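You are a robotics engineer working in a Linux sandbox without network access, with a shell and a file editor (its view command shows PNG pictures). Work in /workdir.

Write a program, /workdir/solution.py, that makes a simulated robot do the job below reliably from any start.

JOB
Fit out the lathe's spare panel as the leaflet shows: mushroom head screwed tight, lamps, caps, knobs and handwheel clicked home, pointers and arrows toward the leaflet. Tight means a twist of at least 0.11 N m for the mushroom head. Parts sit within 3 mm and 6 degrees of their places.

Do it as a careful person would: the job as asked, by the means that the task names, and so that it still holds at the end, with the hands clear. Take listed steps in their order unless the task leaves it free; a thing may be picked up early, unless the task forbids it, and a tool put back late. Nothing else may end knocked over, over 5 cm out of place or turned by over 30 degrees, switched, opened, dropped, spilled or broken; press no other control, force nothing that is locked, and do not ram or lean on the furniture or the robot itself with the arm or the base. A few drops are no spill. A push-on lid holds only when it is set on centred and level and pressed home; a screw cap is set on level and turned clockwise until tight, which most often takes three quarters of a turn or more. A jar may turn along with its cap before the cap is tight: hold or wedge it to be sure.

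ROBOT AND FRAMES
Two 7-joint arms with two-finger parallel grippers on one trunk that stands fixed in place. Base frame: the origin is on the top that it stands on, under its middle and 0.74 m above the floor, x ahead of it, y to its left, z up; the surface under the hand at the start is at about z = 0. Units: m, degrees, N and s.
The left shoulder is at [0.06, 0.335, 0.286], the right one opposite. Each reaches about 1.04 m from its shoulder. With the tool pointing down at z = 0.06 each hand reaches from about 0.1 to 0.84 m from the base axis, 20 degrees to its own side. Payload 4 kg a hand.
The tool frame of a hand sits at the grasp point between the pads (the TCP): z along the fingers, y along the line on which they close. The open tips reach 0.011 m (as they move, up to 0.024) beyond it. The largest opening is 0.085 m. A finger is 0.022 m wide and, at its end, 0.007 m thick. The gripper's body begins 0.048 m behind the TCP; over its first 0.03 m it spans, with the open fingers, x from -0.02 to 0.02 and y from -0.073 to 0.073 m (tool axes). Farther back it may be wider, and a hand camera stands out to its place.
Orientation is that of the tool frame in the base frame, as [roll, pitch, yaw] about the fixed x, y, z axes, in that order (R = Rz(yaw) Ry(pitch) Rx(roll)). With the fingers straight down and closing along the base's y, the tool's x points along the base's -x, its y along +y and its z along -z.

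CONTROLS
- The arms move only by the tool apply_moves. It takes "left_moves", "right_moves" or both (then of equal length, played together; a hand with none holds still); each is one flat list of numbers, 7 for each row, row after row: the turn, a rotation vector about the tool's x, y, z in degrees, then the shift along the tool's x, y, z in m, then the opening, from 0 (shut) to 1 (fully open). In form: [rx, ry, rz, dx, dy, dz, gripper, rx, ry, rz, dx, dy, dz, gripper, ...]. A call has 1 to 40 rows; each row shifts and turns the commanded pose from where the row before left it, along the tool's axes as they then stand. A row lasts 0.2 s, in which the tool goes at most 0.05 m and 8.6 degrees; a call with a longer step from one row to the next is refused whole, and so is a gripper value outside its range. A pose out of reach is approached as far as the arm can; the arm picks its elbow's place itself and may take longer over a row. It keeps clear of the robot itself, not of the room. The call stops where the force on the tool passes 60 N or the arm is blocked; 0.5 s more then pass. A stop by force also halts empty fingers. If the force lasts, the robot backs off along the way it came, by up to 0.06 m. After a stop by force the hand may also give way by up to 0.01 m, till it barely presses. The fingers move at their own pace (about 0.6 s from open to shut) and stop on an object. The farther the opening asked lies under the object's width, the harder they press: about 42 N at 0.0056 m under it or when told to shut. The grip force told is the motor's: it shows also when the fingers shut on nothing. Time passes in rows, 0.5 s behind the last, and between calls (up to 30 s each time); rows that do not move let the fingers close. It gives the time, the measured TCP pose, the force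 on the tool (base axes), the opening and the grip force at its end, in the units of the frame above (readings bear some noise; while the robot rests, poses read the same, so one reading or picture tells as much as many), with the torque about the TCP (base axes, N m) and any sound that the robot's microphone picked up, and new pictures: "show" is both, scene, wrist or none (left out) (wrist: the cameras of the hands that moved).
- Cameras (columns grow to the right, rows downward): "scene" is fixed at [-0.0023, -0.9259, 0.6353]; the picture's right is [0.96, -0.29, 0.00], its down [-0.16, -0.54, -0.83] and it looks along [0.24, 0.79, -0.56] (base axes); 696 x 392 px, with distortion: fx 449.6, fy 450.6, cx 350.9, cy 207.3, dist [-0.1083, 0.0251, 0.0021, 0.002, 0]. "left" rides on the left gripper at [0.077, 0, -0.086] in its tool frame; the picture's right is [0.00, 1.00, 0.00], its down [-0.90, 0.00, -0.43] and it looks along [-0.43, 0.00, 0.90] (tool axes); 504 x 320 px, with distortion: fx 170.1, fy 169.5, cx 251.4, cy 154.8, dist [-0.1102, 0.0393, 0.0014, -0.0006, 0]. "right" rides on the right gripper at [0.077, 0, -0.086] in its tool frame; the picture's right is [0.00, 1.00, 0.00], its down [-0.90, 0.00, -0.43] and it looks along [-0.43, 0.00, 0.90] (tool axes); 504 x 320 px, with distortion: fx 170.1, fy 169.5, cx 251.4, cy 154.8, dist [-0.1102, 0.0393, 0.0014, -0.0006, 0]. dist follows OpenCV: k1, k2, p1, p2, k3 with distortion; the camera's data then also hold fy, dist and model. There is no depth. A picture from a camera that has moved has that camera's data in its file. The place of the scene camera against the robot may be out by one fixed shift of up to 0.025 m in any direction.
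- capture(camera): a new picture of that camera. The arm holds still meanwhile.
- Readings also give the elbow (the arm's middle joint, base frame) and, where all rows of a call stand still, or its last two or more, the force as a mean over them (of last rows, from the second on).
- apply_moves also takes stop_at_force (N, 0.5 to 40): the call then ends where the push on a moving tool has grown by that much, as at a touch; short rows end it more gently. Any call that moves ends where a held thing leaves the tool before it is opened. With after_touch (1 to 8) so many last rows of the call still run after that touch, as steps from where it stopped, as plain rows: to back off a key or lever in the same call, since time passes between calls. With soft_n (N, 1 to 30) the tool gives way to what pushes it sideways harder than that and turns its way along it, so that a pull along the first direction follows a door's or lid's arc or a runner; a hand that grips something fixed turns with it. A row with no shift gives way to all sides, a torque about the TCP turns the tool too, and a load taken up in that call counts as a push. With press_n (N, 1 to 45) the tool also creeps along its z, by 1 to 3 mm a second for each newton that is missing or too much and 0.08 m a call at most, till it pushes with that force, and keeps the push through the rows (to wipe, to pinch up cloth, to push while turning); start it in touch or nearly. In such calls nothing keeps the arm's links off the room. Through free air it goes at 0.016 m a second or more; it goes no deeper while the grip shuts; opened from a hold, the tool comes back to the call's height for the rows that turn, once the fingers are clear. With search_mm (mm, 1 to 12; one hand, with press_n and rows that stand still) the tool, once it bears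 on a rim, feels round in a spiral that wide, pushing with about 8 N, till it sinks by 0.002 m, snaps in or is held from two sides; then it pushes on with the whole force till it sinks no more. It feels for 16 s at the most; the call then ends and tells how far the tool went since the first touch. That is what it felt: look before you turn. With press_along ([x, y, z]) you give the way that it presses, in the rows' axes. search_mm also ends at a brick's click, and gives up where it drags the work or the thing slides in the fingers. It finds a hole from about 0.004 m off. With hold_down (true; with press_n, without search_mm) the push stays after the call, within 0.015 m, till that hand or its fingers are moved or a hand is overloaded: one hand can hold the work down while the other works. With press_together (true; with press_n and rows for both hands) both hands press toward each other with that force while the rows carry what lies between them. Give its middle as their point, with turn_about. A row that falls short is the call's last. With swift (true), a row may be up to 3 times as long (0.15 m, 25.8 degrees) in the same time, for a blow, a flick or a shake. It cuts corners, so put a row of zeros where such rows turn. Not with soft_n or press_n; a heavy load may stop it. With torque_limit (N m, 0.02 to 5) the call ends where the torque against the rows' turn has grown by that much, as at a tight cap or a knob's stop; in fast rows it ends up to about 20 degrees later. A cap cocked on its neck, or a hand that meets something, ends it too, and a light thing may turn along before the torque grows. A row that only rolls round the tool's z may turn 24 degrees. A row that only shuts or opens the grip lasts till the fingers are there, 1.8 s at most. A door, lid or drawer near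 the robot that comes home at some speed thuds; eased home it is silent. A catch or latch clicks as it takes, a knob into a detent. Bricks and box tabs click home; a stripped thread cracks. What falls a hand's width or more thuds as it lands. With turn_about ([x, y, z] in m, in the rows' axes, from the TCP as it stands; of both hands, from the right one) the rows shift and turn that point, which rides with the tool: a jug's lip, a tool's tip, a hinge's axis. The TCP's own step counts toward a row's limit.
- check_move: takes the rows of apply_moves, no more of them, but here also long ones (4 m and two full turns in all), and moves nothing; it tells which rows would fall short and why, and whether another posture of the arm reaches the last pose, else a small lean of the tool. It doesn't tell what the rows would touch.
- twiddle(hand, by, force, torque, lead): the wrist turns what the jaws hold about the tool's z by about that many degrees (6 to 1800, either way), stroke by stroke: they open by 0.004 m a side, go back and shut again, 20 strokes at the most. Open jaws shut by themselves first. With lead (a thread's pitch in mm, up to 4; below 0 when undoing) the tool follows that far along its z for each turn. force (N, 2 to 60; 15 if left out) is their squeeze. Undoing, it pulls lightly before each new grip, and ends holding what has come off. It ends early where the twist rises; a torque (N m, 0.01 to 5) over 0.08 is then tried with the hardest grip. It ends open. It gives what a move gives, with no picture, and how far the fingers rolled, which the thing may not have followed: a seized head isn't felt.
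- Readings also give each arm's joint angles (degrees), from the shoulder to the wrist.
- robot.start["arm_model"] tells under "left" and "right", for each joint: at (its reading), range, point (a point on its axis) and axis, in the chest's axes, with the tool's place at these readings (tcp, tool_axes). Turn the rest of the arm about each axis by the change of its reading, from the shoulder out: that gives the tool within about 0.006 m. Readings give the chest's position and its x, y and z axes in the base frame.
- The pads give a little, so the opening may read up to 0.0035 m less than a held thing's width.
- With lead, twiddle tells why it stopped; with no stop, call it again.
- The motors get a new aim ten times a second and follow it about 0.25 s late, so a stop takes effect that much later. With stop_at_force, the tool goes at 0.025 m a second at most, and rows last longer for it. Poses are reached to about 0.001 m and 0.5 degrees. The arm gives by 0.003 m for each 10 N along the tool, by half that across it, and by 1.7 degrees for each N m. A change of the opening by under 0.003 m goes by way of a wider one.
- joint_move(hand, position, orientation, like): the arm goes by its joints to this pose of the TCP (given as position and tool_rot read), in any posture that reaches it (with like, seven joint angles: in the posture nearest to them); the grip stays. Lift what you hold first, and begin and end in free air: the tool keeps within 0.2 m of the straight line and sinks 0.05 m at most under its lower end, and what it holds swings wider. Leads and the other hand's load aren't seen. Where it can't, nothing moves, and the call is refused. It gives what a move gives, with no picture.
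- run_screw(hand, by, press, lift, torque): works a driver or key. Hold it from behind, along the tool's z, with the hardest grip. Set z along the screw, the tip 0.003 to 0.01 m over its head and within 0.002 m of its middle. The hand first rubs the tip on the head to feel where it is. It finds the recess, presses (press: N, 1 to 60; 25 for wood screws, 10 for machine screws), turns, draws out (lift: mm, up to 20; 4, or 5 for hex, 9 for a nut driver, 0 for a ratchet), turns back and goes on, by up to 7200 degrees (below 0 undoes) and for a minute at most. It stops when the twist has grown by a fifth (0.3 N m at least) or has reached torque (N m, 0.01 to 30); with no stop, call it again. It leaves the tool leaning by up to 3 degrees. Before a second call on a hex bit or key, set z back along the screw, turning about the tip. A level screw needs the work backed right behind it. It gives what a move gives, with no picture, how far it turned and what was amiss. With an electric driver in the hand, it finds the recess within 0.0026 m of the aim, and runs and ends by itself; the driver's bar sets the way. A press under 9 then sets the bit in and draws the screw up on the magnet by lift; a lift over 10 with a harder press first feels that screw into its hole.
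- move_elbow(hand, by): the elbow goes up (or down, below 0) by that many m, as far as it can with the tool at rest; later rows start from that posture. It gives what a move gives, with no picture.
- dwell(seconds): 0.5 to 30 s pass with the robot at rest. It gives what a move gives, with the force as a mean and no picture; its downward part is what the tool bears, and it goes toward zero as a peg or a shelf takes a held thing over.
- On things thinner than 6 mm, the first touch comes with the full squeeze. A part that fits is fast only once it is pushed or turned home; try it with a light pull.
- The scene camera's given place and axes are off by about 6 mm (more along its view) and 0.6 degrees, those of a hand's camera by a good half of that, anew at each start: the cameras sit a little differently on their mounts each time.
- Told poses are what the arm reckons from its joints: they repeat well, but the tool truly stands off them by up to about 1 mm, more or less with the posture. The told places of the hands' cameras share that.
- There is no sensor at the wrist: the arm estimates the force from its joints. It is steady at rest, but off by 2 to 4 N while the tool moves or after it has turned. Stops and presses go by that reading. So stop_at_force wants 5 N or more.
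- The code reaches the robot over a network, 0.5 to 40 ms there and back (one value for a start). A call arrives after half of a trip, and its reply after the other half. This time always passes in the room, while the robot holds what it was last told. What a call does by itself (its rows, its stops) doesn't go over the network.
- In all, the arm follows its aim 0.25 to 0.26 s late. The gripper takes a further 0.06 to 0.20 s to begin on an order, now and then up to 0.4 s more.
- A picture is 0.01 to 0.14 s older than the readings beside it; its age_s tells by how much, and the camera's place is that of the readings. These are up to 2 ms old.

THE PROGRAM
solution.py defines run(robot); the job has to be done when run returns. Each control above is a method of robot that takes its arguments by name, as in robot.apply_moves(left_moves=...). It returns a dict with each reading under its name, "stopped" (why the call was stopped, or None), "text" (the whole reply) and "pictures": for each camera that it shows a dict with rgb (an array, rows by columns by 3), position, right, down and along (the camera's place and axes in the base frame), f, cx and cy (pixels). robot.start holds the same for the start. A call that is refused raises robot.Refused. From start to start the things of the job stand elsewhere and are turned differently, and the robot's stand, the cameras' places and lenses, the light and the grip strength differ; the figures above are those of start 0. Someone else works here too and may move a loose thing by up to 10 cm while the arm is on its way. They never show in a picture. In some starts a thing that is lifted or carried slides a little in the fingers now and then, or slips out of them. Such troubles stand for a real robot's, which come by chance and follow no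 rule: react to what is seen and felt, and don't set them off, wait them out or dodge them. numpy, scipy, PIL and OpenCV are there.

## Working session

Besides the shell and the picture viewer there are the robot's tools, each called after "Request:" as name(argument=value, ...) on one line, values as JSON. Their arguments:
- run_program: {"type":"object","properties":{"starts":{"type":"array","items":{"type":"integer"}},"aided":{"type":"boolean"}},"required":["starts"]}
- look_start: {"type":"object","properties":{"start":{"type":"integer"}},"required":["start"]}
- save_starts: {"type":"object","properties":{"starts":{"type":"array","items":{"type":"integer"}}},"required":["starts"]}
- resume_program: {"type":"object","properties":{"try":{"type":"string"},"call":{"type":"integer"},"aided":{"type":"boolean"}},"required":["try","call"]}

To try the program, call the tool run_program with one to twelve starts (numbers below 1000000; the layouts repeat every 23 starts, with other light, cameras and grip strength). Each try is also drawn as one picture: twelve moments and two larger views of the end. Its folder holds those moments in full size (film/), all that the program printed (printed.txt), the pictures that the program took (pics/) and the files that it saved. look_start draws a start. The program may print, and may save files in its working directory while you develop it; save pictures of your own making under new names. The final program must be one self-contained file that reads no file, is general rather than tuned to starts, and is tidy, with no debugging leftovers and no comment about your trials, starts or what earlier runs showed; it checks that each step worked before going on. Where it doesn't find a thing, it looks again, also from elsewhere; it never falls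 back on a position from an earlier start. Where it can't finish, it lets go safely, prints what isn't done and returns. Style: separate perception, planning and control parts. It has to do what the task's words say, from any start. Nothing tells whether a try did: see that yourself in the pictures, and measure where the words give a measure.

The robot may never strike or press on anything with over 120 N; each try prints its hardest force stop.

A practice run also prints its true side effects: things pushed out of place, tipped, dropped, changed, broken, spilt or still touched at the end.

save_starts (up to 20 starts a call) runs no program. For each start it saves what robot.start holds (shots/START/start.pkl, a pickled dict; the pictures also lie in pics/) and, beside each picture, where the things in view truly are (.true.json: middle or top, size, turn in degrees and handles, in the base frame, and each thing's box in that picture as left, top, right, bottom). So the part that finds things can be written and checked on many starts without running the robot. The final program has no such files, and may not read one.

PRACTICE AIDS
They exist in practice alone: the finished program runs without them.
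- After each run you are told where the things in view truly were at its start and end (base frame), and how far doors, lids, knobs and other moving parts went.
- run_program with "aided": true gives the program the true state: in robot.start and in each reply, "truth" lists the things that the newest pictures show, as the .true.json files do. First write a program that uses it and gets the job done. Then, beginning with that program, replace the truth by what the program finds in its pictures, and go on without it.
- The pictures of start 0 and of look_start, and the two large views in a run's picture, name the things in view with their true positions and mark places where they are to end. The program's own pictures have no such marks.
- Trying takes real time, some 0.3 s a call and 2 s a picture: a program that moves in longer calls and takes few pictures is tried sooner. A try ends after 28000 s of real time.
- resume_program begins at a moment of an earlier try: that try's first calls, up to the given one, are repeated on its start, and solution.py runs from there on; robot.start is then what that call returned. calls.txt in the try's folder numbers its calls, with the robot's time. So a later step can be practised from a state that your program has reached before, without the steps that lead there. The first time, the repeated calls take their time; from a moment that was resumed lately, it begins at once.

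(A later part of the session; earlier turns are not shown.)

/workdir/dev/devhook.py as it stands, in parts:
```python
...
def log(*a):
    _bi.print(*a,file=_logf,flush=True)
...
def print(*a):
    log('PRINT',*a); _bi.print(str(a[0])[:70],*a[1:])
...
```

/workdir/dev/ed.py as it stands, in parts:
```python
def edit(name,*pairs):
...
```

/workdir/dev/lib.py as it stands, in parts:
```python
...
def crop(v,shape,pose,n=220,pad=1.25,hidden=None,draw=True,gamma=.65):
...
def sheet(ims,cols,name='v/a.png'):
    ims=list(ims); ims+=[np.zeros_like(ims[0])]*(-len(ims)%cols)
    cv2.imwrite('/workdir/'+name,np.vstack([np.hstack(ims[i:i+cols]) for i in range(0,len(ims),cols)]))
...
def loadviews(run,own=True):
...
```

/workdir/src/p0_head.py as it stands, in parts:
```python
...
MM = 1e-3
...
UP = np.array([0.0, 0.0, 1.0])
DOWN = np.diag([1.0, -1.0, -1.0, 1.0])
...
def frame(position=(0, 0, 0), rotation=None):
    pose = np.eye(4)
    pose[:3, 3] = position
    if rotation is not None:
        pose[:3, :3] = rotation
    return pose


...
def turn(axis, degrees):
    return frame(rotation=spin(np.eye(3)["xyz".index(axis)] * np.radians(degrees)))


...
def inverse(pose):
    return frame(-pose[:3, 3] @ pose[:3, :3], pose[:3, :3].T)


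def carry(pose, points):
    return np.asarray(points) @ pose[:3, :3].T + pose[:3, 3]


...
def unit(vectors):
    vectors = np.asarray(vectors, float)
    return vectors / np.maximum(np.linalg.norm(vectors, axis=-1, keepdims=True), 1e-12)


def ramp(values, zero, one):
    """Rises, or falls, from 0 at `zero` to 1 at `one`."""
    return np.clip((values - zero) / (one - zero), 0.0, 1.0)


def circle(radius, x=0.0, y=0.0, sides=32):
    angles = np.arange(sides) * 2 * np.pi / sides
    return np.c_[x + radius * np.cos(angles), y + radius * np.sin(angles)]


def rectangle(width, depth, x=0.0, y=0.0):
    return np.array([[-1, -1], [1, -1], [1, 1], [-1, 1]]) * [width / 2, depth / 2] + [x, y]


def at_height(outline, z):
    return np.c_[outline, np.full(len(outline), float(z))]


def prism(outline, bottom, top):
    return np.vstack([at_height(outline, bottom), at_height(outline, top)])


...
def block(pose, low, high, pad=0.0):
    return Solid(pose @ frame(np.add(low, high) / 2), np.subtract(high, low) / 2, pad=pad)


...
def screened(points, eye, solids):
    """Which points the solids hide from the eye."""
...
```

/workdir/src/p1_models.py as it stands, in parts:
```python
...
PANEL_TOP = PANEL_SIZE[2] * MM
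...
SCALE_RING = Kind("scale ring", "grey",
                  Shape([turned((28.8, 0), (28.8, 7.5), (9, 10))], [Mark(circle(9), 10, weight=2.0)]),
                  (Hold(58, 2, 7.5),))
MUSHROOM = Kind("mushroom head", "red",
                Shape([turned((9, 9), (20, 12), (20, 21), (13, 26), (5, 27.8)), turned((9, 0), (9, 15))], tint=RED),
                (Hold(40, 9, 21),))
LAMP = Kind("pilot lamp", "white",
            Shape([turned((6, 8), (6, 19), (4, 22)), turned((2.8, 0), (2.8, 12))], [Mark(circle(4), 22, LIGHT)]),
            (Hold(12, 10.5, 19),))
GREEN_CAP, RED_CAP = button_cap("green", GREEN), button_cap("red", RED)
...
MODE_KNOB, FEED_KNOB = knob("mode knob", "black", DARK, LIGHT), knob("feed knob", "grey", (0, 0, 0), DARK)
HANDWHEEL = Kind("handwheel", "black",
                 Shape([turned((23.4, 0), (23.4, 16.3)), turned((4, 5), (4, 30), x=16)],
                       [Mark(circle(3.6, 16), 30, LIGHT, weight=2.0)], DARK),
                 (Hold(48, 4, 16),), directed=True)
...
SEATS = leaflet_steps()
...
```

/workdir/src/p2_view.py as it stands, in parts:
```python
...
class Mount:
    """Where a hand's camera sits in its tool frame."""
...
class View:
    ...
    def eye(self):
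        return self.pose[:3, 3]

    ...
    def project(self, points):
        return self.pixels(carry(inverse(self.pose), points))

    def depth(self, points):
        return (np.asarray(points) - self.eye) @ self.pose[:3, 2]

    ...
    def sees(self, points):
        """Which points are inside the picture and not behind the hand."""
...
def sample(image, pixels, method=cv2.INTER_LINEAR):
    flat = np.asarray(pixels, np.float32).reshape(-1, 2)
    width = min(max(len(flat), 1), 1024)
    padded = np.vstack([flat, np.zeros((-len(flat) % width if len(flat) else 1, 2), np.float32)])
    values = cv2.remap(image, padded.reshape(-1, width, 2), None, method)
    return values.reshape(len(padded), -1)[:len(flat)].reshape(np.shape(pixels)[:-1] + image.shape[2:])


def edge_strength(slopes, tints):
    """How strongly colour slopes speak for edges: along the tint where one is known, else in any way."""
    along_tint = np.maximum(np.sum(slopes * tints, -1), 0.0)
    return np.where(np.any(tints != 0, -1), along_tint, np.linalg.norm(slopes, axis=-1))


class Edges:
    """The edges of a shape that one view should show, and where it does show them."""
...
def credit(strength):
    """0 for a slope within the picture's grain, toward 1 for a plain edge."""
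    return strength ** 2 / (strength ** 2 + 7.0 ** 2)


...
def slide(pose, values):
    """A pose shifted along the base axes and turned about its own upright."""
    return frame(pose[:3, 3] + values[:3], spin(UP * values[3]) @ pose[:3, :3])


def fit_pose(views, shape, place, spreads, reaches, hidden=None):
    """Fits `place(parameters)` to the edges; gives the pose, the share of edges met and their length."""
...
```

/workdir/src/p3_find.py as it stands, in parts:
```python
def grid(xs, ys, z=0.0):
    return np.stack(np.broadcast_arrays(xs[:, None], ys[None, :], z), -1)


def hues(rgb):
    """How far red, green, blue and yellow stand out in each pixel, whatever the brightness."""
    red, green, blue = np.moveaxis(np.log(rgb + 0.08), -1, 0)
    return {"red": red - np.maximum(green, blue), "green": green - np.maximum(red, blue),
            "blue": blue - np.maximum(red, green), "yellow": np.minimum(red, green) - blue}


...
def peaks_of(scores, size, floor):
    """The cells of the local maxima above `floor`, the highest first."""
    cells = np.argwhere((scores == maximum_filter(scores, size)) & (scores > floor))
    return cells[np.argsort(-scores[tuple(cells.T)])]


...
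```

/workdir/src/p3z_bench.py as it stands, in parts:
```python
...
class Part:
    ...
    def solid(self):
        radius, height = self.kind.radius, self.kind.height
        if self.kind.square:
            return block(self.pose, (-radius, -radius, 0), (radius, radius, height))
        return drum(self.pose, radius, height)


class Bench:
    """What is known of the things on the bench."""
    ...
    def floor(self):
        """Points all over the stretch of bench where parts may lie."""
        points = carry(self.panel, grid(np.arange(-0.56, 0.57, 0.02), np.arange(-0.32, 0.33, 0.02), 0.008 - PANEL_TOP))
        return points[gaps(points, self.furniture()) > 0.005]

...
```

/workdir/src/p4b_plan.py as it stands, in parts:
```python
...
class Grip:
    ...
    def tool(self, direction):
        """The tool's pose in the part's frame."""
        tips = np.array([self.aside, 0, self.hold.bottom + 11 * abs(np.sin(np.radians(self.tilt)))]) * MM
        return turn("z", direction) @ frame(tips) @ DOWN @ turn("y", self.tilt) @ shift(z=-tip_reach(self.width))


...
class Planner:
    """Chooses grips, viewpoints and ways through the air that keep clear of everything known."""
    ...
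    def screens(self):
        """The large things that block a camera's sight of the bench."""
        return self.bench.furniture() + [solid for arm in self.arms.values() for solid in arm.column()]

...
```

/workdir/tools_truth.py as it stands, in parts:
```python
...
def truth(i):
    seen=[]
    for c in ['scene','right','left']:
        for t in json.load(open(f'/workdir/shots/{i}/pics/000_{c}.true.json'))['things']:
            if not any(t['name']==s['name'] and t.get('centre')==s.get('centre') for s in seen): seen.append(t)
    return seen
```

View /workdir/start0/pics/000_scene.png

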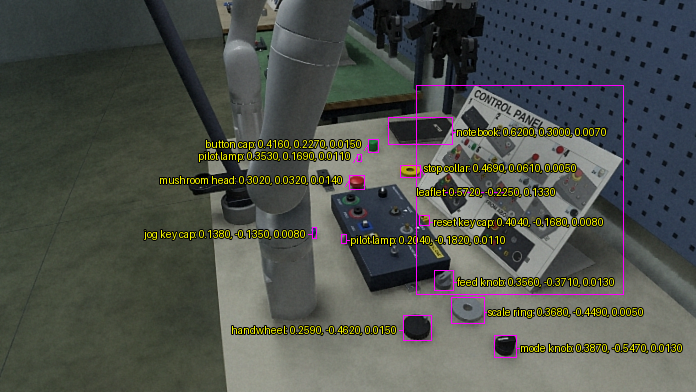

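```bash
cd /workdir && cat tools_truth.py && cat > dev/t9.py <<'E'
from dev.lib import *
V,M=loadviews('012_start4')
print(len(V))
for t in V[8].truth: print(t)
sheet([np.ascontiguousarray(v.rgb.astype(np.uint8)[...,::-1]) for v in V[1:13]],3)
E
python3 -m dev.t9; ls runs/012_start4
```

```text
import json,pickle,numpy as np
def truth(i):
    seen=[]
    for c in ['scene','right','left']:
        for t in json.load(open(f'/workdir/shots/{i}/pics/000_{c}.true.json'))['things']:
            if not any(t['name']==s['name'] and t.get('centre')==s.get('centre') for s in seen): seen.append(t)
    return seen
62
{'name': 'stop collar', 'centre': [0.105, 0.216, 0.005], 'size': [0.056, 0.056, 0.01], 'yaw': -71.0, 'tilt': 0, 'foot_top_z': [0.0, 0.01]}
{'name': 'scale ring', 'centre': [0.172, -0.254, 0.005], 'size': [0.058, 0.058, 0.01], 'yaw': 82.0, 'tilt': 0, 'foot_top_z': [0.0, 0.01]}
{'name': 'mushroom head', 'centre': [0.277, 0.194, 0.014], 'size': [0.04, 0.04, 0.028], 'yaw': -156.0, 'tilt': 0, 'foot_top_z': [0.0, 0.028]}
{'name': 'pilot lamp', 'centre': [0.35, 0.308, 0.011], 'size': [0.012, 0.012, 0.022], 'yaw': -86.0, 'tilt': 0, 'foot_top_z': [0.0, 0.022]}
{'name': 'button cap', 'centre': [0.14, 0.055, 0.015], 'size': [0.03, 0.03, 0.029], 'yaw': -96.0, 'tilt': 0, 'foot_top_z': [0.0, 0.029]}
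{'name': 'pilot lamp', 'centre': [0.393, 0.158, 0.011], 'size': [0.012, 0.012, 0.022], 'yaw': 20.0, 'tilt': 0, 'foot_top_z': [0.0, 0.022]}
{'name': 'button cap', 'centre': [0.381, 0.243, 0.015], 'size': [0.03, 0.03, 0.029], 'yaw': 86.0, 'tilt': 0, 'foot_top_z': [0.0, 0.029]}
{'name': 'mode knob', 'centre': [0.332, -0.368, 0.013], 'size': [0.034, 0.034, 0.026], 'yaw': 101.0, 'tilt': 0, 'foot_top_z': [0.0, 0.026]}
{'name': 'feed knob', 'centre': [0.111, -0.403, 0.013], 'size': [0.034, 0.034, 0.026], 'yaw': -164.0, 'tilt': 0, 'foot_top_z': [0.0, 0.026]}
{'name': 'jog key cap', 'centre': [0.397, -0.296, 0.008], 'size': [0.022, 0.022, 0.015], 'yaw': -60.0, 'tilt': 0, 'foot_top_z': [0.0, 0.015]}
{'name': 'reset key cap', 'centre': [0.235, -0.344, 0.008], 'size': [0.022, 0.022, 0.015], 'yaw': 132.0, 'tilt': 0, 'foot_top_z': [0.0, 0.015]}
{'name': 'handwheel', 'centre': [0.435, -0.513, 0.015], 'size': [0.048, 0.048, 0.03], 'yaw': -117.0, 'tilt': 0, 'foot_top_z': [0.0, 0.03]}
{'name': 'leaflet', 'centre': [0.541, -0.075, 0.133], 'size': [0.42, 0.193, 0.265], 'yaw': -91.0, 'tilt': 0, 'foot_top_z': [0.0, 0.265]}
calls.txt
end.pkl
film
film.png
log.txt
pics
printed.txt
solution.py
views.pkl
```

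View /workdir/v/a.png

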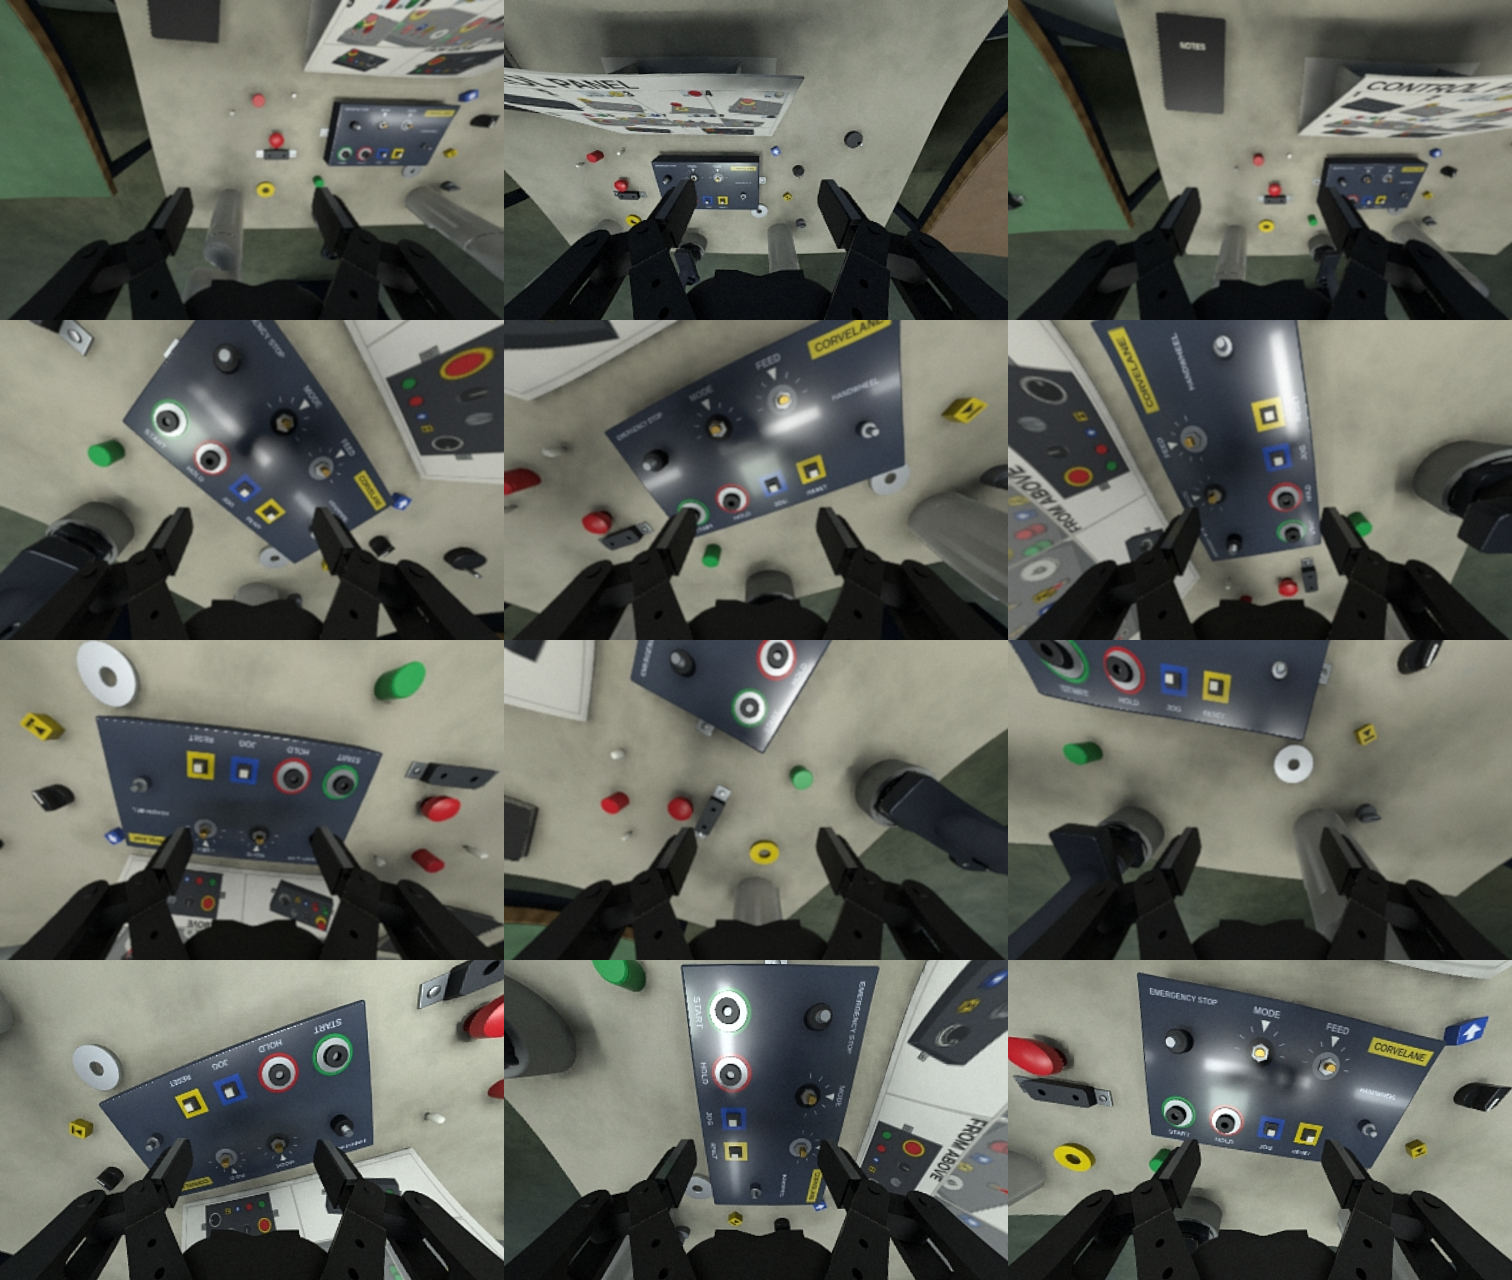

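```bash
cd /workdir && cat >> dev/lib.py <<'E'
NAMES={s.kind.name:s.kind for s in SEATS}
def loadrun(run):
    V,M=loadviews(run); path=(glob.glob(f'/workdir/runs/{run}')+glob.glob(f'/workdir/runs/{run}*'))[0]
    e=pickle.load(open(path+'/end.pkl','rb')); b=Bench(); b.panel=e['panel']; b.leaflet=e['leaflet']
    for s,(m,p) in e['mounts'].items(): M[s].pose=m; M[s].panel=p
    return [v for v in V if v.mount.panel is not None],b,Planner(b,e['start'])
def trueparts(v,top=.04):
    out=[]
    for t in v.truth or []:
        c=np.array(t['centre']); kind=NAMES.get(t['name'])
        if t['name']=='button cap':
            rgb=sample(v.rgb,v.project(c[None]+[0,0,.01]))[0]; kind=GREEN_CAP if rgb[1]>rgb[0] else RED_CAP
        if kind is None or t['foot_top_z'][0]>.001: continue
        p=Part(kind,frame((c[0],c[1],0))@turn('z',t['yaw']*kind.directed)); p.t=t; out.append(p)
    return out
E
cat > dev/t9.py <<'E'
from dev.lib import *
import collections
S=collections.defaultdict(list)
for run in sorted(glob.glob('runs/01[12]*')):
    run=os.path.basename(run)
    try: V,b,pl=loadrun(run)
    except Exception as e: print(run,e); continue
    W=[]
    for v in V:
        if v.eye[2]>.3: continue
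        pts=b.floor(); pts=pts[v.sees(pts)&~screened(pts,v.eye,pl.screens())&(unit(v.eye-pts)[:,2]>.55)]
        if len(pts)<10: continue
        white=np.median(sample(v.rgb,v.project(pts)),0); W.append(white)
        def add(name,c):
            l=np.log(c/white+.08); S[name].append(np.c_[l.mean(1),l[:,0]-l[:,1],l[:,2]-l[:,1]])
        add('bench',sample(v.rgb,v.project(pts)))
        for p in trueparts(v):
            q=carry(p.pose,at_height(circle(p.kind.radius*(.75 if p.kind is not LAMP else .3)),p.kind.height*.6))
            if v.sees(q).all() and not screened(q,v.eye,pl.screens()).any() and unit(v.eye-q)[0,2]>.6: add(p.kind.name,sample(v.rgb,v.project(q)))
    if W: W=np.array(W); print(run,len(V),np.median(W,0),W[:,1].min(),W[:,1].max())
for k,x in S.items():
    x=np.vstack(x); print(f'{k:18}',len(x),*[np.percentile(x[:,i],[3,15,50,85,97]) for i in range(3)])
E
python3 -m dev.t9; python3 - <<'E'
import sys; sys.path.insert(0,'/workdir')
from tools_truth import truth
print({(t['name'],t['centre'][2],t['tilt']) for i in range(23) for t in truth(i)})
E
```

```text
011_start0 77 [146.27 150.21 141.89] 105.90625 179.21875
011_start1 61 [131.23 131.76 121.82] 101.453125 153.9375
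012_start1 73 [139.01 139.68 128.89] 94.05957 159.19336
012_start10 75 [155.18 154.03 136.24] 108.45264 186.14209
012_start2 73 [137.91 136.51 121.4 ] 81.296875 158.92188
012_start4 62 [143.12 145.64 129.9 ] 109.49805 169.22852
012_start6 64 [153.32 150.11 134.1 ] 97.19531 186.64844
012_start7 74 [134.28 136.94 123.93] 90.6499 162.07031
012_start9 64 [142.01 143.23 129.7 ] 97.066895 179.2207
bench              122541 [-0.68 -0.17  0.08  0.19  0.28] [-0.04 -0.01 -0.    0.01  0.02] [-0.02 -0.01  0.    0.02  0.1 ]
scale ring         1216 [-0.69  0.08  0.4   0.57  0.67] [-0.1  -0.05 -0.04 -0.02 -0.01] [0.06 0.1  0.12 0.13 0.15]
mode knob          2240 [-1.75 -1.35 -0.86 -0.34  0.13] [-0.08 -0.05 -0.03 -0.01  0.02] [-0.01  0.04  0.08  0.11  0.14]
feed knob          2752 [-0.99 -0.66 -0.26  0.04  0.16] [-0.07 -0.06 -0.04 -0.03 -0.02] [0.06 0.1  0.13 0.14 0.15]
handwheel          2496 [-1.35 -1.06 -0.73 -0.54 -0.24] [-0.07 -0.05 -0.03 -0.01  0.01] [0.03 0.07 0.1  0.12 0.14]
mushroom head      1792 [-1.59 -0.99 -0.62 -0.46 -0.36] [0.83 0.99 1.19 1.33 1.41] [0.07 0.12 0.18 0.22 0.25]
pilot lamp         6336 [-1.11 -0.35 -0.    0.25  0.48] [-0.05 -0.03 -0.02 -0.01  0.01] [-0.01  0.01  0.03  0.05  0.07]
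green button cap   2880 [-1.51 -1.14 -0.73 -0.38 -0.08] [-1.35 -1.19 -0.86 -0.63 -0.46] [-0.57 -0.54 -0.46 -0.35 -0.23]
jog key cap        3456 [-1.22 -0.75 -0.22  0.28  0.51] [-0.39 -0.31 -0.2  -0.07 -0.04] [0.15 0.24 0.52 0.65 0.72]
reset key cap      3328 [-1.25 -0.9  -0.36 -0.05  0.09] [0.03 0.06 0.08 0.09 0.12] [-1.43 -1.12 -0.8  -0.52 -0.28]
stop collar        1152 [-0.99 -0.58 -0.32  0.01  0.18] [0.04 0.06 0.08 0.09 0.1 ] [-2.34 -1.76 -1.21 -0.71 -0.54]
red button cap     3200 [-1.45 -1.14 -0.81 -0.28 -0.05] [0.49 0.71 0.98 1.21 1.38] [-0.01  0.04  0.12  0.19  0.23]
{('notebook', 0.007, 0), ('feed knob', 0.013, 0), ('button cap', 0.015, 0), ('stop collar', 0.005, 0), ('reset key cap', 0.008, 0), ('mushroom head', 0.014, 0), ('jog key cap', 0.008, 0), ('mode knob', 0.013, 0), ('scale ring', 0.005, 0), ('leaflet', 0.133, 0), ('pilot lamp', 0.011, 0), ('handwheel', 0.015, 0)}
```

```bash
cd /workdir && cat > dev/t9.py <<'E'
from dev.lib import *
ims=[]
for run,idx in (('012_start4',8),('012_start2',9),('012_start6',14),('012_start9',8)):
    V,b,pl=loadrun(run); v=V[idx]
    pts=b.floor(); pts=pts[v.sees(pts)&~screened(pts,v.eye,pl.screens())&(unit(v.eye-pts)[:,2]>.55)]
    white=np.median(sample(v.rgb,v.project(pts)),0)
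    l=np.log(cv2.GaussianBlur(v.rgb,(0,0),.8)/white+.03)
    c=(l[...,2]-l[...,0]); g=l.mean(2)
    dog=g-cv2.medianBlur(np.uint8(np.clip(g*70+190,0,255)),21).astype(np.float32)/70+190/70
    ims+=[np.ascontiguousarray(v.rgb.astype(np.uint8)[...,::-1]),cv2.applyColorMap(np.uint8(np.clip((c+.05)/.25,0,1)*255),cv2.COLORMAP_VIRIDIS),cv2.cvtColor(np.uint8(np.clip(dog*300+128,0,255)),cv2.COLOR_GRAY2BGR)]
sheet(ims,3)
E
python3 -m dev.t9
```

```text
(no output)
```

View /workdir/v/a.png

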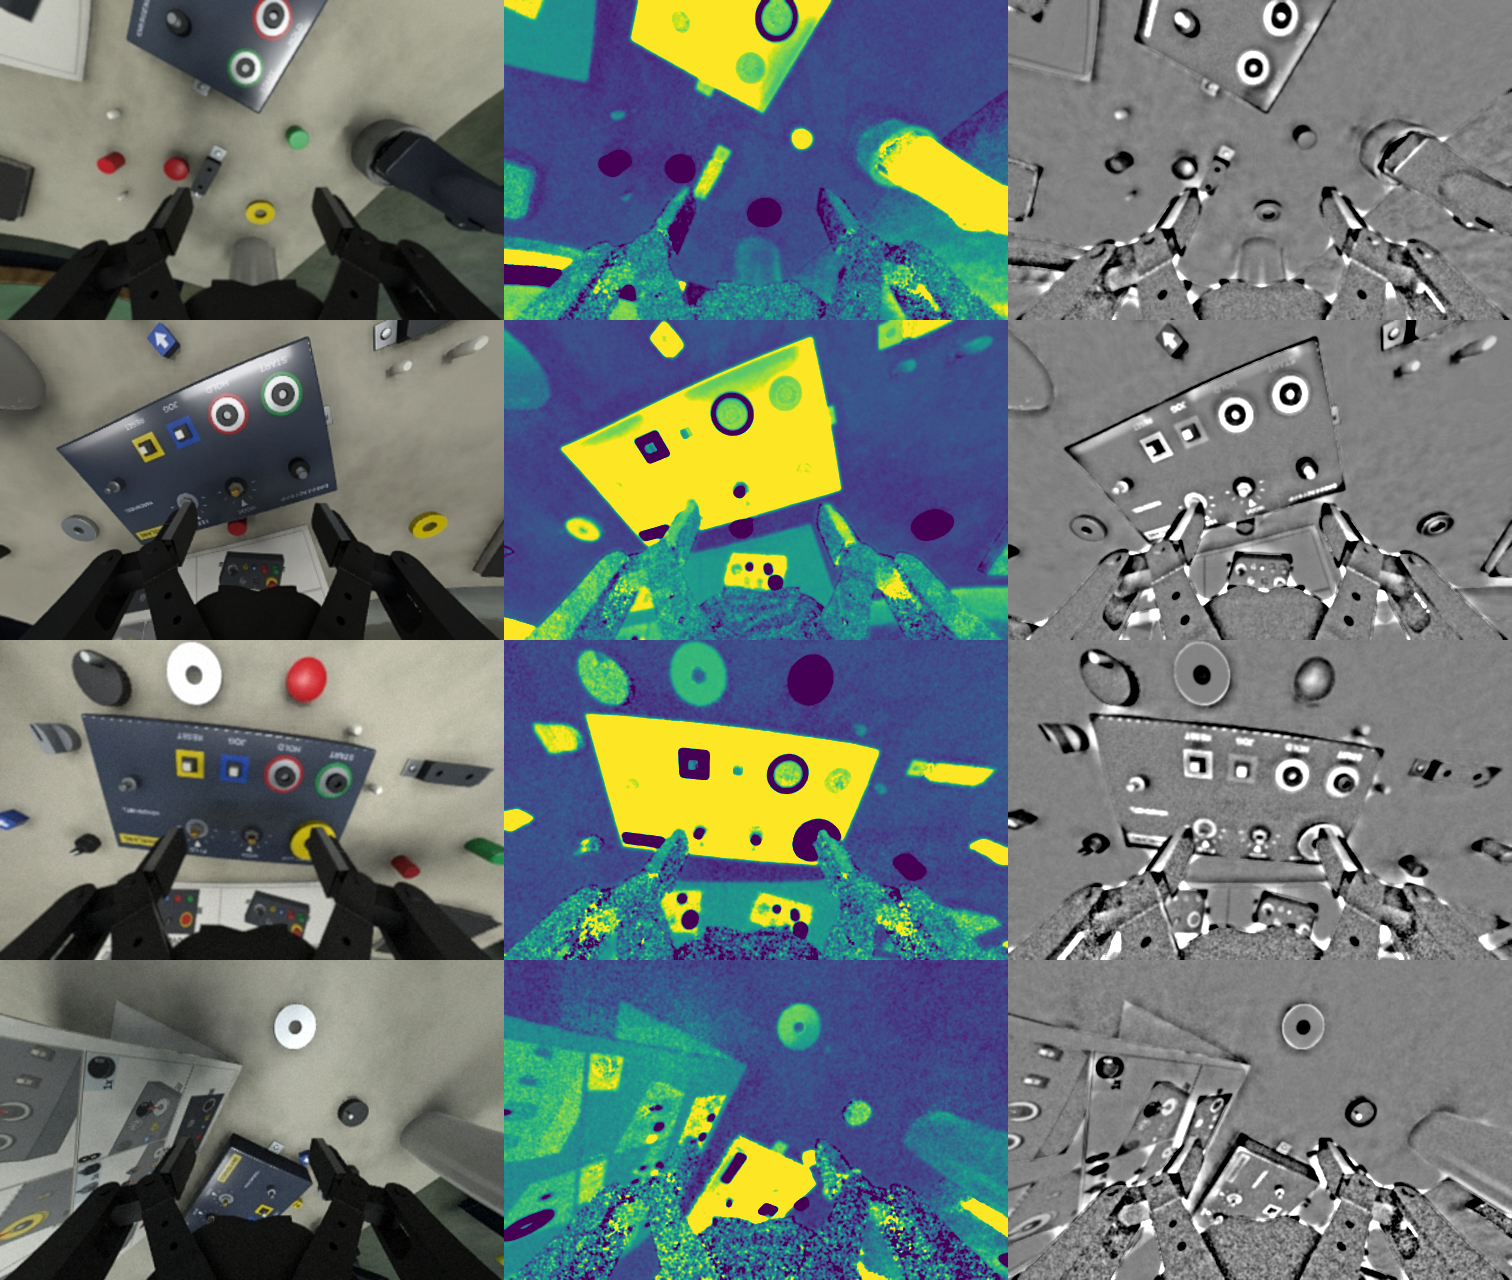

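```bash
cd /workdir && python3 - <<'E'
import re,glob,collections,numpy as np
np.set_printoptions(precision=2,suppress=True)
S=collections.defaultdict(list)
for f in glob.glob('runs/012*/log.txt'):
    for l in open(f):
        m=re.match(r'\s+fit ([a-z ]+) \[(.*)\] (.*)',l)
        if m: S[m[1]].append([*map(float,m[2].split()),float(m[3])])
for k,x in S.items():
    x=np.array(x); print(f'{k:18}',len(x),np.percentile(np.hypot(x[:,0],x[:,1]),[50,90,100]),np.percentile(abs(x[:,2]),[50,90,100]),np.percentile(x[:,3],[10,50,90]))
E
cat > dev/t9.py <<'E'
from dev.lib import *
rows={}
for run in ('011_start0','012_start1','012_start2','012_start4','012_start6','012_start7','012_start9','012_start10'):
    V,b,pl=loadrun(run); done=set()
    for v in V:
        for p in trueparts(v):
            l=carry(inverse(v.tool),p.centre)
            if np.linalg.norm(l-[0,0,.06])<.025 and p.kind.name not in done and p.kind in(LAMP,FEED_KNOB,MODE_KNOB,HANDWHEEL,MUSHROOM,SCALE_RING):
                done.add(p.kind.name); rows.setdefault(p.kind.name,[]).append(crop(v,p.kind.shape,p.pose,n=170,pad=1.4,draw=len(rows.get(p.kind.name,[]))%2))
ims=[]
for k,r in rows.items(): ims+=r+[r[0]*0]*(8-len(r))
sheet(ims,8)
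E
python3 -m dev.t9
```

```text
stop collar        7 [0.61 1.58 2.98] [0. 0. 0.] [0.62 0.66 0.7 ]
pilot lamp         19 [0.69 0.94 1.08] [0. 0. 0.] [0.59 0.69 0.79]
scale ring         6 [0.41 1.66 2.17] [0. 0. 0.] [0.67 0.73 0.77]
mushroom head      14 [1.18 1.34 1.43] [0. 0. 0.] [0.65 0.74 0.77]
green button cap   15 [0.92 1.86 3.18] [0. 0. 0.] [0.4  0.47 0.51]
red button cap     19 [0.7  1.35 3.55] [0. 0. 0.] [0.52 0.6  0.63]
reset key cap      8 [0.7  1.55 1.56] [0.62 0.99 1.02] [0.76 0.82 0.85]
handwheel          11 [0.69 3.42 3.53] [0.79 2.98 5.41] [0.65 0.71 0.75]
feed knob          8 [0.88 1.94 3.68] [0.4  0.8  1.11] [0.74 0.75 0.81]
jog key cap        8 [0.69 1.3  1.59] [0.35 0.95 1.08] [0.73 0.77 0.78]
mode knob          7 [0.43 0.7  0.86] [0.35 0.89 1.29] [0.7  0.84 0.87]
```

View /workdir/v/a.png

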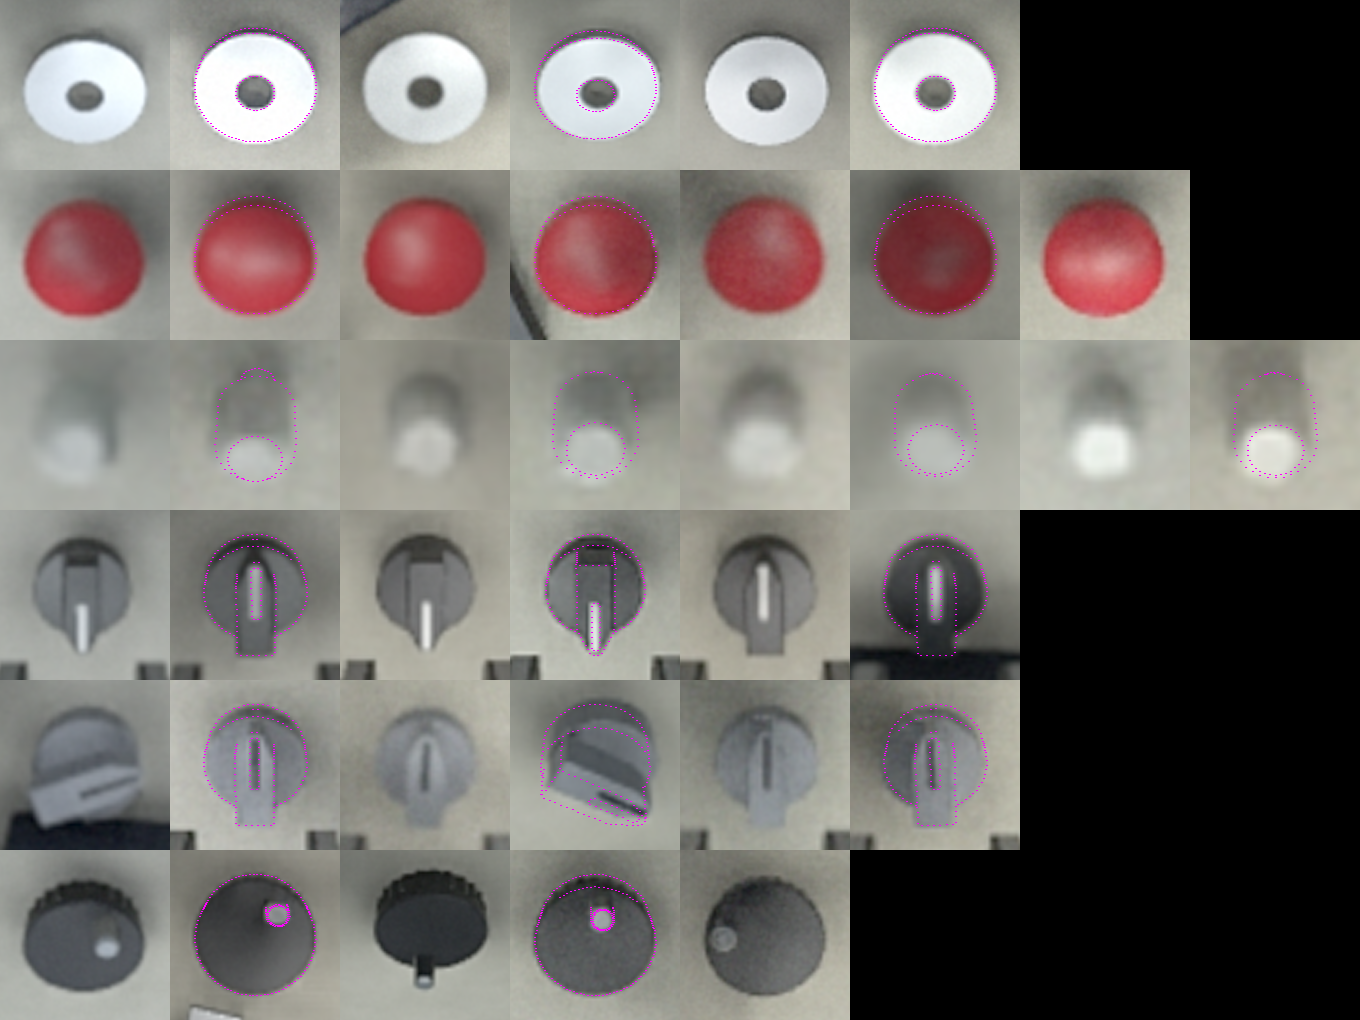

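```bash
cd /workdir && grep -h calibrate runs/01[12]*/log.txt | sed 's/  */ /g' | cut -c1-150; python3 - <<'E'
from dev.ed import edit
edit('p0',('''        return np.hypot(np.maximum(across, 0), np.maximum(z, 0)) + np.minimum(np.maximum(across, z), 0) - self.pad
''','''        return np.hypot(np.maximum(across, 0), np.maximum(z, 0)) + np.minimum(np.maximum(across, z), 0) - self.pad

    @cached_property
    def corners(self):
        """Points whose hull takes in the solid."""
        rounding = circle(self.radius + self.pad, sides=16)
        outline = np.unique((rectangle(*2 * self.half[:2])[:, None] + rounding).reshape(-1, 2), axis=0)
        return carry(inverse(self.back), prism(outline, -self.half[2] - self.pad, self.half[2] + self.pad))
'''),("    return enters < leaves\n\n\n\n","    return enters < leaves\n\n\n"))
E
cat > src/p3x_chart.py <<'E'


def blur(image, sigma):
    return cv2.GaussianBlur(np.float32(image), (0, 0), sigma)


def grow(mask, pixels):
    kernel = cv2.getStructuringElement(cv2.MORPH_ELLIPSE, (2 * pixels + 1,) * 2)
    return cv2.dilate(np.uint8(mask), kernel) > 0


class Chart(View):
    """A view redrawn as if its camera looked straight down, with the colours of what lies on the bench."""

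    FOCAL, HALF = 190.0, 260

    def __init__(self, view, bench, screens):
        span = np.arange(-self.HALF, self.HALF + 1) / self.FOCAL
        rays = np.stack(np.broadcast_arrays(span[None, :], -span[:, None], -1.0), -1)
        source = view.project(view.eye + rays)
        picture = {"rgb": sample(view.rgb, source, cv2.INTER_CUBIC).clip(0, 255), "f": self.FOCAL,
                   "cx": self.HALF + 0.5, "cy": self.HALF + 0.5}
        super().__init__(picture, frame(view.eye) @ DOWN, 0.0, Mount(np.eye(4)))
        self.in_sight = ((sample(view.open_sky, source) > 0) & (view.depth(view.eye + rays) > 0.3)
                         & (np.hypot(rays[..., 0], rays[..., 1]) < span[-3]))
        self.level = 0.0
        self.clear = (self.in_sight & self.silhouette([bench.area.corners])
                      & ~grow(self.silhouette([solid.corners for solid in screens]), 3))
        self.colours = self.tell_colours() if np.count_nonzero(self.clear) > 500 else {}

    def sees(self, points):
        return sample(np.uint8(self.clear), self.project(points), cv2.INTER_NEAREST) > 0

    def silhouette(self, hulls):
        """The pixels that some convex bodies, given by their corners, take up."""
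        mask = np.zeros(self.rgb.shape[:2], np.uint8)
        ceiling = self.eye[2] - 0.03
        for corners in hulls:
            below, above = corners[corners[:, 2] <= ceiling], corners[corners[:, 2] > ceiling][:, None]
            cut = below + (above - below) * ((ceiling - below[:, 2:]) / (above[..., 2:] - below[:, 2:]))
            if len(below):
                pixels = self.project(np.vstack([below, cut.reshape(-1, 3)]))
                cv2.fillConvexPoly(mask, cv2.convexHull(np.int32(np.round(pixels * 16))), 1, shift=4)
        return mask > 0

    def outline_of(self, kind, pose):
        return self.silhouette([carry(pose, solid) for solid in kind.shape.solids])

    def point(self, pixel, height):
        """The point at a height that shows at a pixel."""
        return carry(self.pose, np.r_[(pixel - self.centre) / self.focal, 1] * (self.eye[2] - height))

    def detail(self, image, scale, size):
        """An image less its local median; differences up to 127 / `scale` are told."""
        levels = np.uint8(np.clip(128.5 + scale * image, 0, 255))
        return image - (cv2.medianBlur(levels, size) - np.float32(128)) / scale

    def tell_colours(self):
        """For each colour of part, how much each pixel looks like it; the bench serves as the white card."""
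        relative = blur(self.rgb, 0.8) / np.median(self.rgb[self.clear], axis=0)
        logs = np.log(relative + 0.03)
        colours = {name: ramp(hue, 0.1, 0.4) for name, hue in hues(relative).items()}
        plain = 1 - ramp(np.max([hue for hue in hues(relative).values()], axis=0), 0.2, 0.35)
        cold = blur(logs[..., 2] - logs[..., 0], 0.8)
        bare = self.clear & (np.abs(cold) < 0.04) & (plain > 0.5)
        weight = blur(bare, 12) + 0.01
        cold -= blur(cold * bare, 12) / weight
        light = logs.mean(2)
        light -= blur(light * bare, 12) / weight
        self.light = light
        spot = self.detail(light * self.clear, 100, 25)
        colours["grey"] = colours["black"] = plain * np.maximum(ramp(cold, 0.035, 0.095), ramp(light, -0.9, -1.4))
        colours["grey"] = colours["black"] = np.maximum(colours["grey"], plain * ramp(light, 0.25, 0.4))
        colours["white"] = plain * ramp(cold, 0.16, 0.11) * np.maximum(ramp(cold, 0.01, 0.045), ramp(spot, 0.04, 0.2))
        colours["blue"] = ramp(hues(relative)["blue"], 0.17, 0.32)
        return {name: np.float32(colour) for name, colour in colours.items()}

    def seeds(self, kind):
        """Pixels at which a patch of the kind's colour and size stands out."""
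        radius = self.FOCAL * kind.radius / (self.eye[2] - self.level - kind.height / 2)
        colour = self.colours[kind.colour] * self.clear
        inner, outer = (blur(colour, k * radius) / (blur(self.clear, k * radius) + 0.1) for k in (0.55, 1.5))
        return peaks_of(inner - outer, int(radius) + 3, 0.16)[:8, ::-1]

    def patch_score(self, kind, pose):
        """How much more of the kind's colour lies inside its outline than just outside, and the share in sight."""
        inside = self.outline_of(kind, pose)
        around = grow(inside, 6) & ~grow(inside, 2) & self.clear
        colour, seen = self.colours[kind.colour], inside & self.clear
        return (colour[seen].sum() / (seen.sum() + 1) - colour[around].sum() / (around.sum() + 1),
                seen.sum() / (inside.sum() + 1))

    def scan(self, kind, pose):
        """The pose shifted to where its edges meet most contrast, with that contrast."""
        edges = Edges(self, kind.shape, pose)
        offsets = grid(np.arange(-6, 6.1, 1.0), np.arange(-6, 6.1, 1.0))[..., :2].reshape(-1, 1, 2)
        across, down = (sample(slope, edges.pixels + offsets) for slope in self.slopes)
        inward = -(across * edges.normals[:, :1] + down * edges.normals[:, 1:])
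        inside, outside = (sample(self.colours[kind.colour], edges.pixels + offsets + k * edges.normals) for k in (-2, 2))
        scores = (credit(edge_strength(inward, edges.tints)) + 0.5 * (inside - outside)) @ edges.lengths / (edges.lengths.sum() + 10)
        centre = carry(pose, UP * kind.height / 2)
        return scores.max(), frame(self.point(self.project(centre) + offsets[np.argmax(scores), 0], centre[2]) - centre) @ pose

    def mark_score(self, kind, pose):
        shape = kind.shape
        chosen = (shape.owner < 0) & np.any(shape.tints != 0, axis=1)
        chosen &= (np.sum(shape.face * unit(carry(inverse(pose), self.eye) - shape.points), 1) > 0.25) & self.sees(carry(pose, shape.points))
        inside, outside = (np.log(sample(self.rgb, self.project(carry(pose, (shape.points + k * MM * shape.other)[chosen]))) + 10) for k in (-1.3, 1.8))
        return np.tanh(np.sum((inside - outside) * shape.tints[chosen], 1) / 0.4).sum() / (chosen.sum() + 3)

    def match(self, kind, seed):
        """The likeliest pose of a part of the kind at a seed."""
        start = frame(self.point(seed, self.level + kind.height / 2) - UP * kind.height / 2)
        if np.prod(self.patch_score(kind, start)) < 0.15:
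            return None
        scans = [self.scan(kind, start @ turn("z", yaw)) for yaw in range(0, 360 if kind.directed else 1, 15)]
        best = None
        for _, guess in sorted(scans, key=lambda scan: -scan[0])[:3]:
            pose, share, _ = fit_pose([self], kind.shape, lambda values: slide(guess, values),
                                      [2 * MM, 2 * MM, 1e-6, 0.15 if kind.directed else 1e-5], (2.5, 1.5))
            patch, seen = self.patch_score(kind, pose)
            mark = self.mark_score(kind, pose)
            part = Part(kind, pose, (patch + share + 0.5 * mark) * ramp(seen, 0.0, 0.7), np.linalg.norm(pose[:3, 3] - self.eye))
            part.info = (patch, share, mark, seen, np.median(self.light[self.outline_of(kind, pose)]))
            if best is None or part.certainty > best.certainty:
                best = part
        return best
E
python3 - <<'E'
import sys; sys.path.insert(0,'/workdir')
from dev.ed import edit
edit('p3z',('''    def furniture(self):''','''    @property
    def area(self):
        """The stretch of bench round the panel where parts may lie."""
        return block(self.panel, (-0.58, -0.33, -PANEL_TOP), (0.58, 0.36, -PANEL_TOP))

    def furniture(self):'''))
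E
cat > dev/t10.py <<'E'
from dev.lib import *
R=[]
for run in sys.argv[2:]:
    V,b,pl=loadrun(run); t0=time.time(); n=0
    for v in V:
        if v.eye[2]>.3 or v.eye[2]<.15 or any(np.linalg.norm(t['centre']-v.tool[:3,3])<.035 for t in v.truth): continue
        c=Chart(v,b,pl.screens()); n+=1
        if not c.colours: continue
        T=trueparts(v); F=[]
        for kind in NAMES.values():
            for s in c.seeds(kind):
                p=c.match(kind,s)
                if p: F.append((kind.name,p.pose,p.certainty,p.seen_from,p.info))
        R.append((run,v.index,[(p.kind.name,p.pose,c.patch_score(p.kind,p.pose),np.linalg.norm(p.centre-v.eye)) for p in T],F))
    print(run,n,time.time()-t0,flush=True)
pickle.dump(R,open(f'/tmp/det{sys.argv[1]}.pkl','wb'))
E
export OMP_NUM_THREADS=1 OPENBLAS_NUM_THREADS=1
python3 -m dev.t10 a 011_start0 012_start1 012_start2 012_start4 & python3 -m dev.t10 b 012_start6 012_start7 012_start9 012_start10; wait
```

```text
 calibrate (0.1s) [ 294.28 -200.21 44.91 -0. -0. -90.03] 0.82 [ 0.27 -0.18 -1.89 0.14 0. -0. ]
 calibrate (0.2s) [ 295.25 -199.97 44.8 0. 0. -89.73] 0.88 [ 2.13 2.5 -0.97 0.23 -0.05 -0.12]
 calibrate (0.2s) [295.19 0.19 44.62 0. 0. -90. ] 0.85 [ 3.44 0.15 -7.68 0.1 -0.09 -0.1 ]
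 calibrate (0.2s) [295.19 -0.02 44.67 0. 0. -89.58] 0.85 [-2.69 0.81 1.35 -0.08 0.23 0.14]
 calibrate (0.3s) [295.28 0.37 44.93 -0. -0. -90.04] 0.86 [ 3.37 0.18 -7.88 0.11 -0.08 -0.08]
 calibrate (0.3s) [295.17 -0.04 44.93 0. 0. -89.6 ] 0.84 [-2.72 0.59 0.96 -0.18 0.21 0.15]
 calibrate (0.2s) [295.07 -99.9 44.97 0. 0. -89.85] 0.82 [-1.85 1.56 -1.49 -0.18 0.14 0.1 ]
 calibrate (0.2s) [295.32 -99.36 45. 0. 0. -89.66] 0.86 [-0.52 -0.57 1.47 -0.15 -0.36 -0.16]
 calibrate (0.3s) [ 245.43 -150.27 45.02 0. 0. -89.86] 0.8 [-1.07 1.2 3.27 0.03 -0.32 -0.14]
 calibrate (0.2s) [ 244.98 -149.84 45. -0. -0. -90.25] 0.85 [-2.12 -0.24 -2.09 -0.13 -0.26 -0.09]
 calibrate (0.2s) [ 295.18 -100.05 45.05 0. 0. -89.88] 0.83 [-0.34 -1.65 3.18 0.16 -0.1 -0.03]
 calibrate (0.2s) [ 294.6 -100.47 45.06 -0. -0. -90.21] 0.87 [-1.52 3.15 5.41 -0.05 -0.01 0.01]
 calibrate (0.2s) [295.51 -99.48 45.01 0. 0. -89.96] 0.83 [1.31 1.39 4.01 0.07 0.22 0.09]
 calibrate (0.3s) [ 295.68 -100.25 45.1 0. 0. -89.72] 0.81 [ 3.08 -1.95 5.74 0.02 -0.02 0.01]
 calibrate (0.3s) [ 295.57 -198.08 45.03 -0. -0. -90.14] 0.54 [-1.36 -0.6 -4.96 -0.09 -0.11 -0.01]
 calibrate (0.2s) [ 295.06 -199.82 45. 0. 0. -89.97] 0.82 [-3.83 0.43 -1.61 0.35 -0.17 -0.04]
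 calibrate (0.2s) [294.62 0. 44.93 -0. -0. -90.21] 0.85 [-0.36 3.47 -3.84 0.07 -0.11 -0.03]
 calibrate (0.2s) [295.27 -1.09 44.97 0. 0. -89.96] 0.86 [ 0.26 -4.2 -1.29 -0.2 -0.29 -0.15]
012_start6 39 58.41505575180054
011_start0 50 75.2127914428711
012_start7 38 54.448172092437744
012_start1 43 56.19530963897705
012_start9 39 66.55206227302551
012_start2 42 64.15053486824036
012_start4 37 59.01897597312927
012_start10 48 77.38724827766418
```

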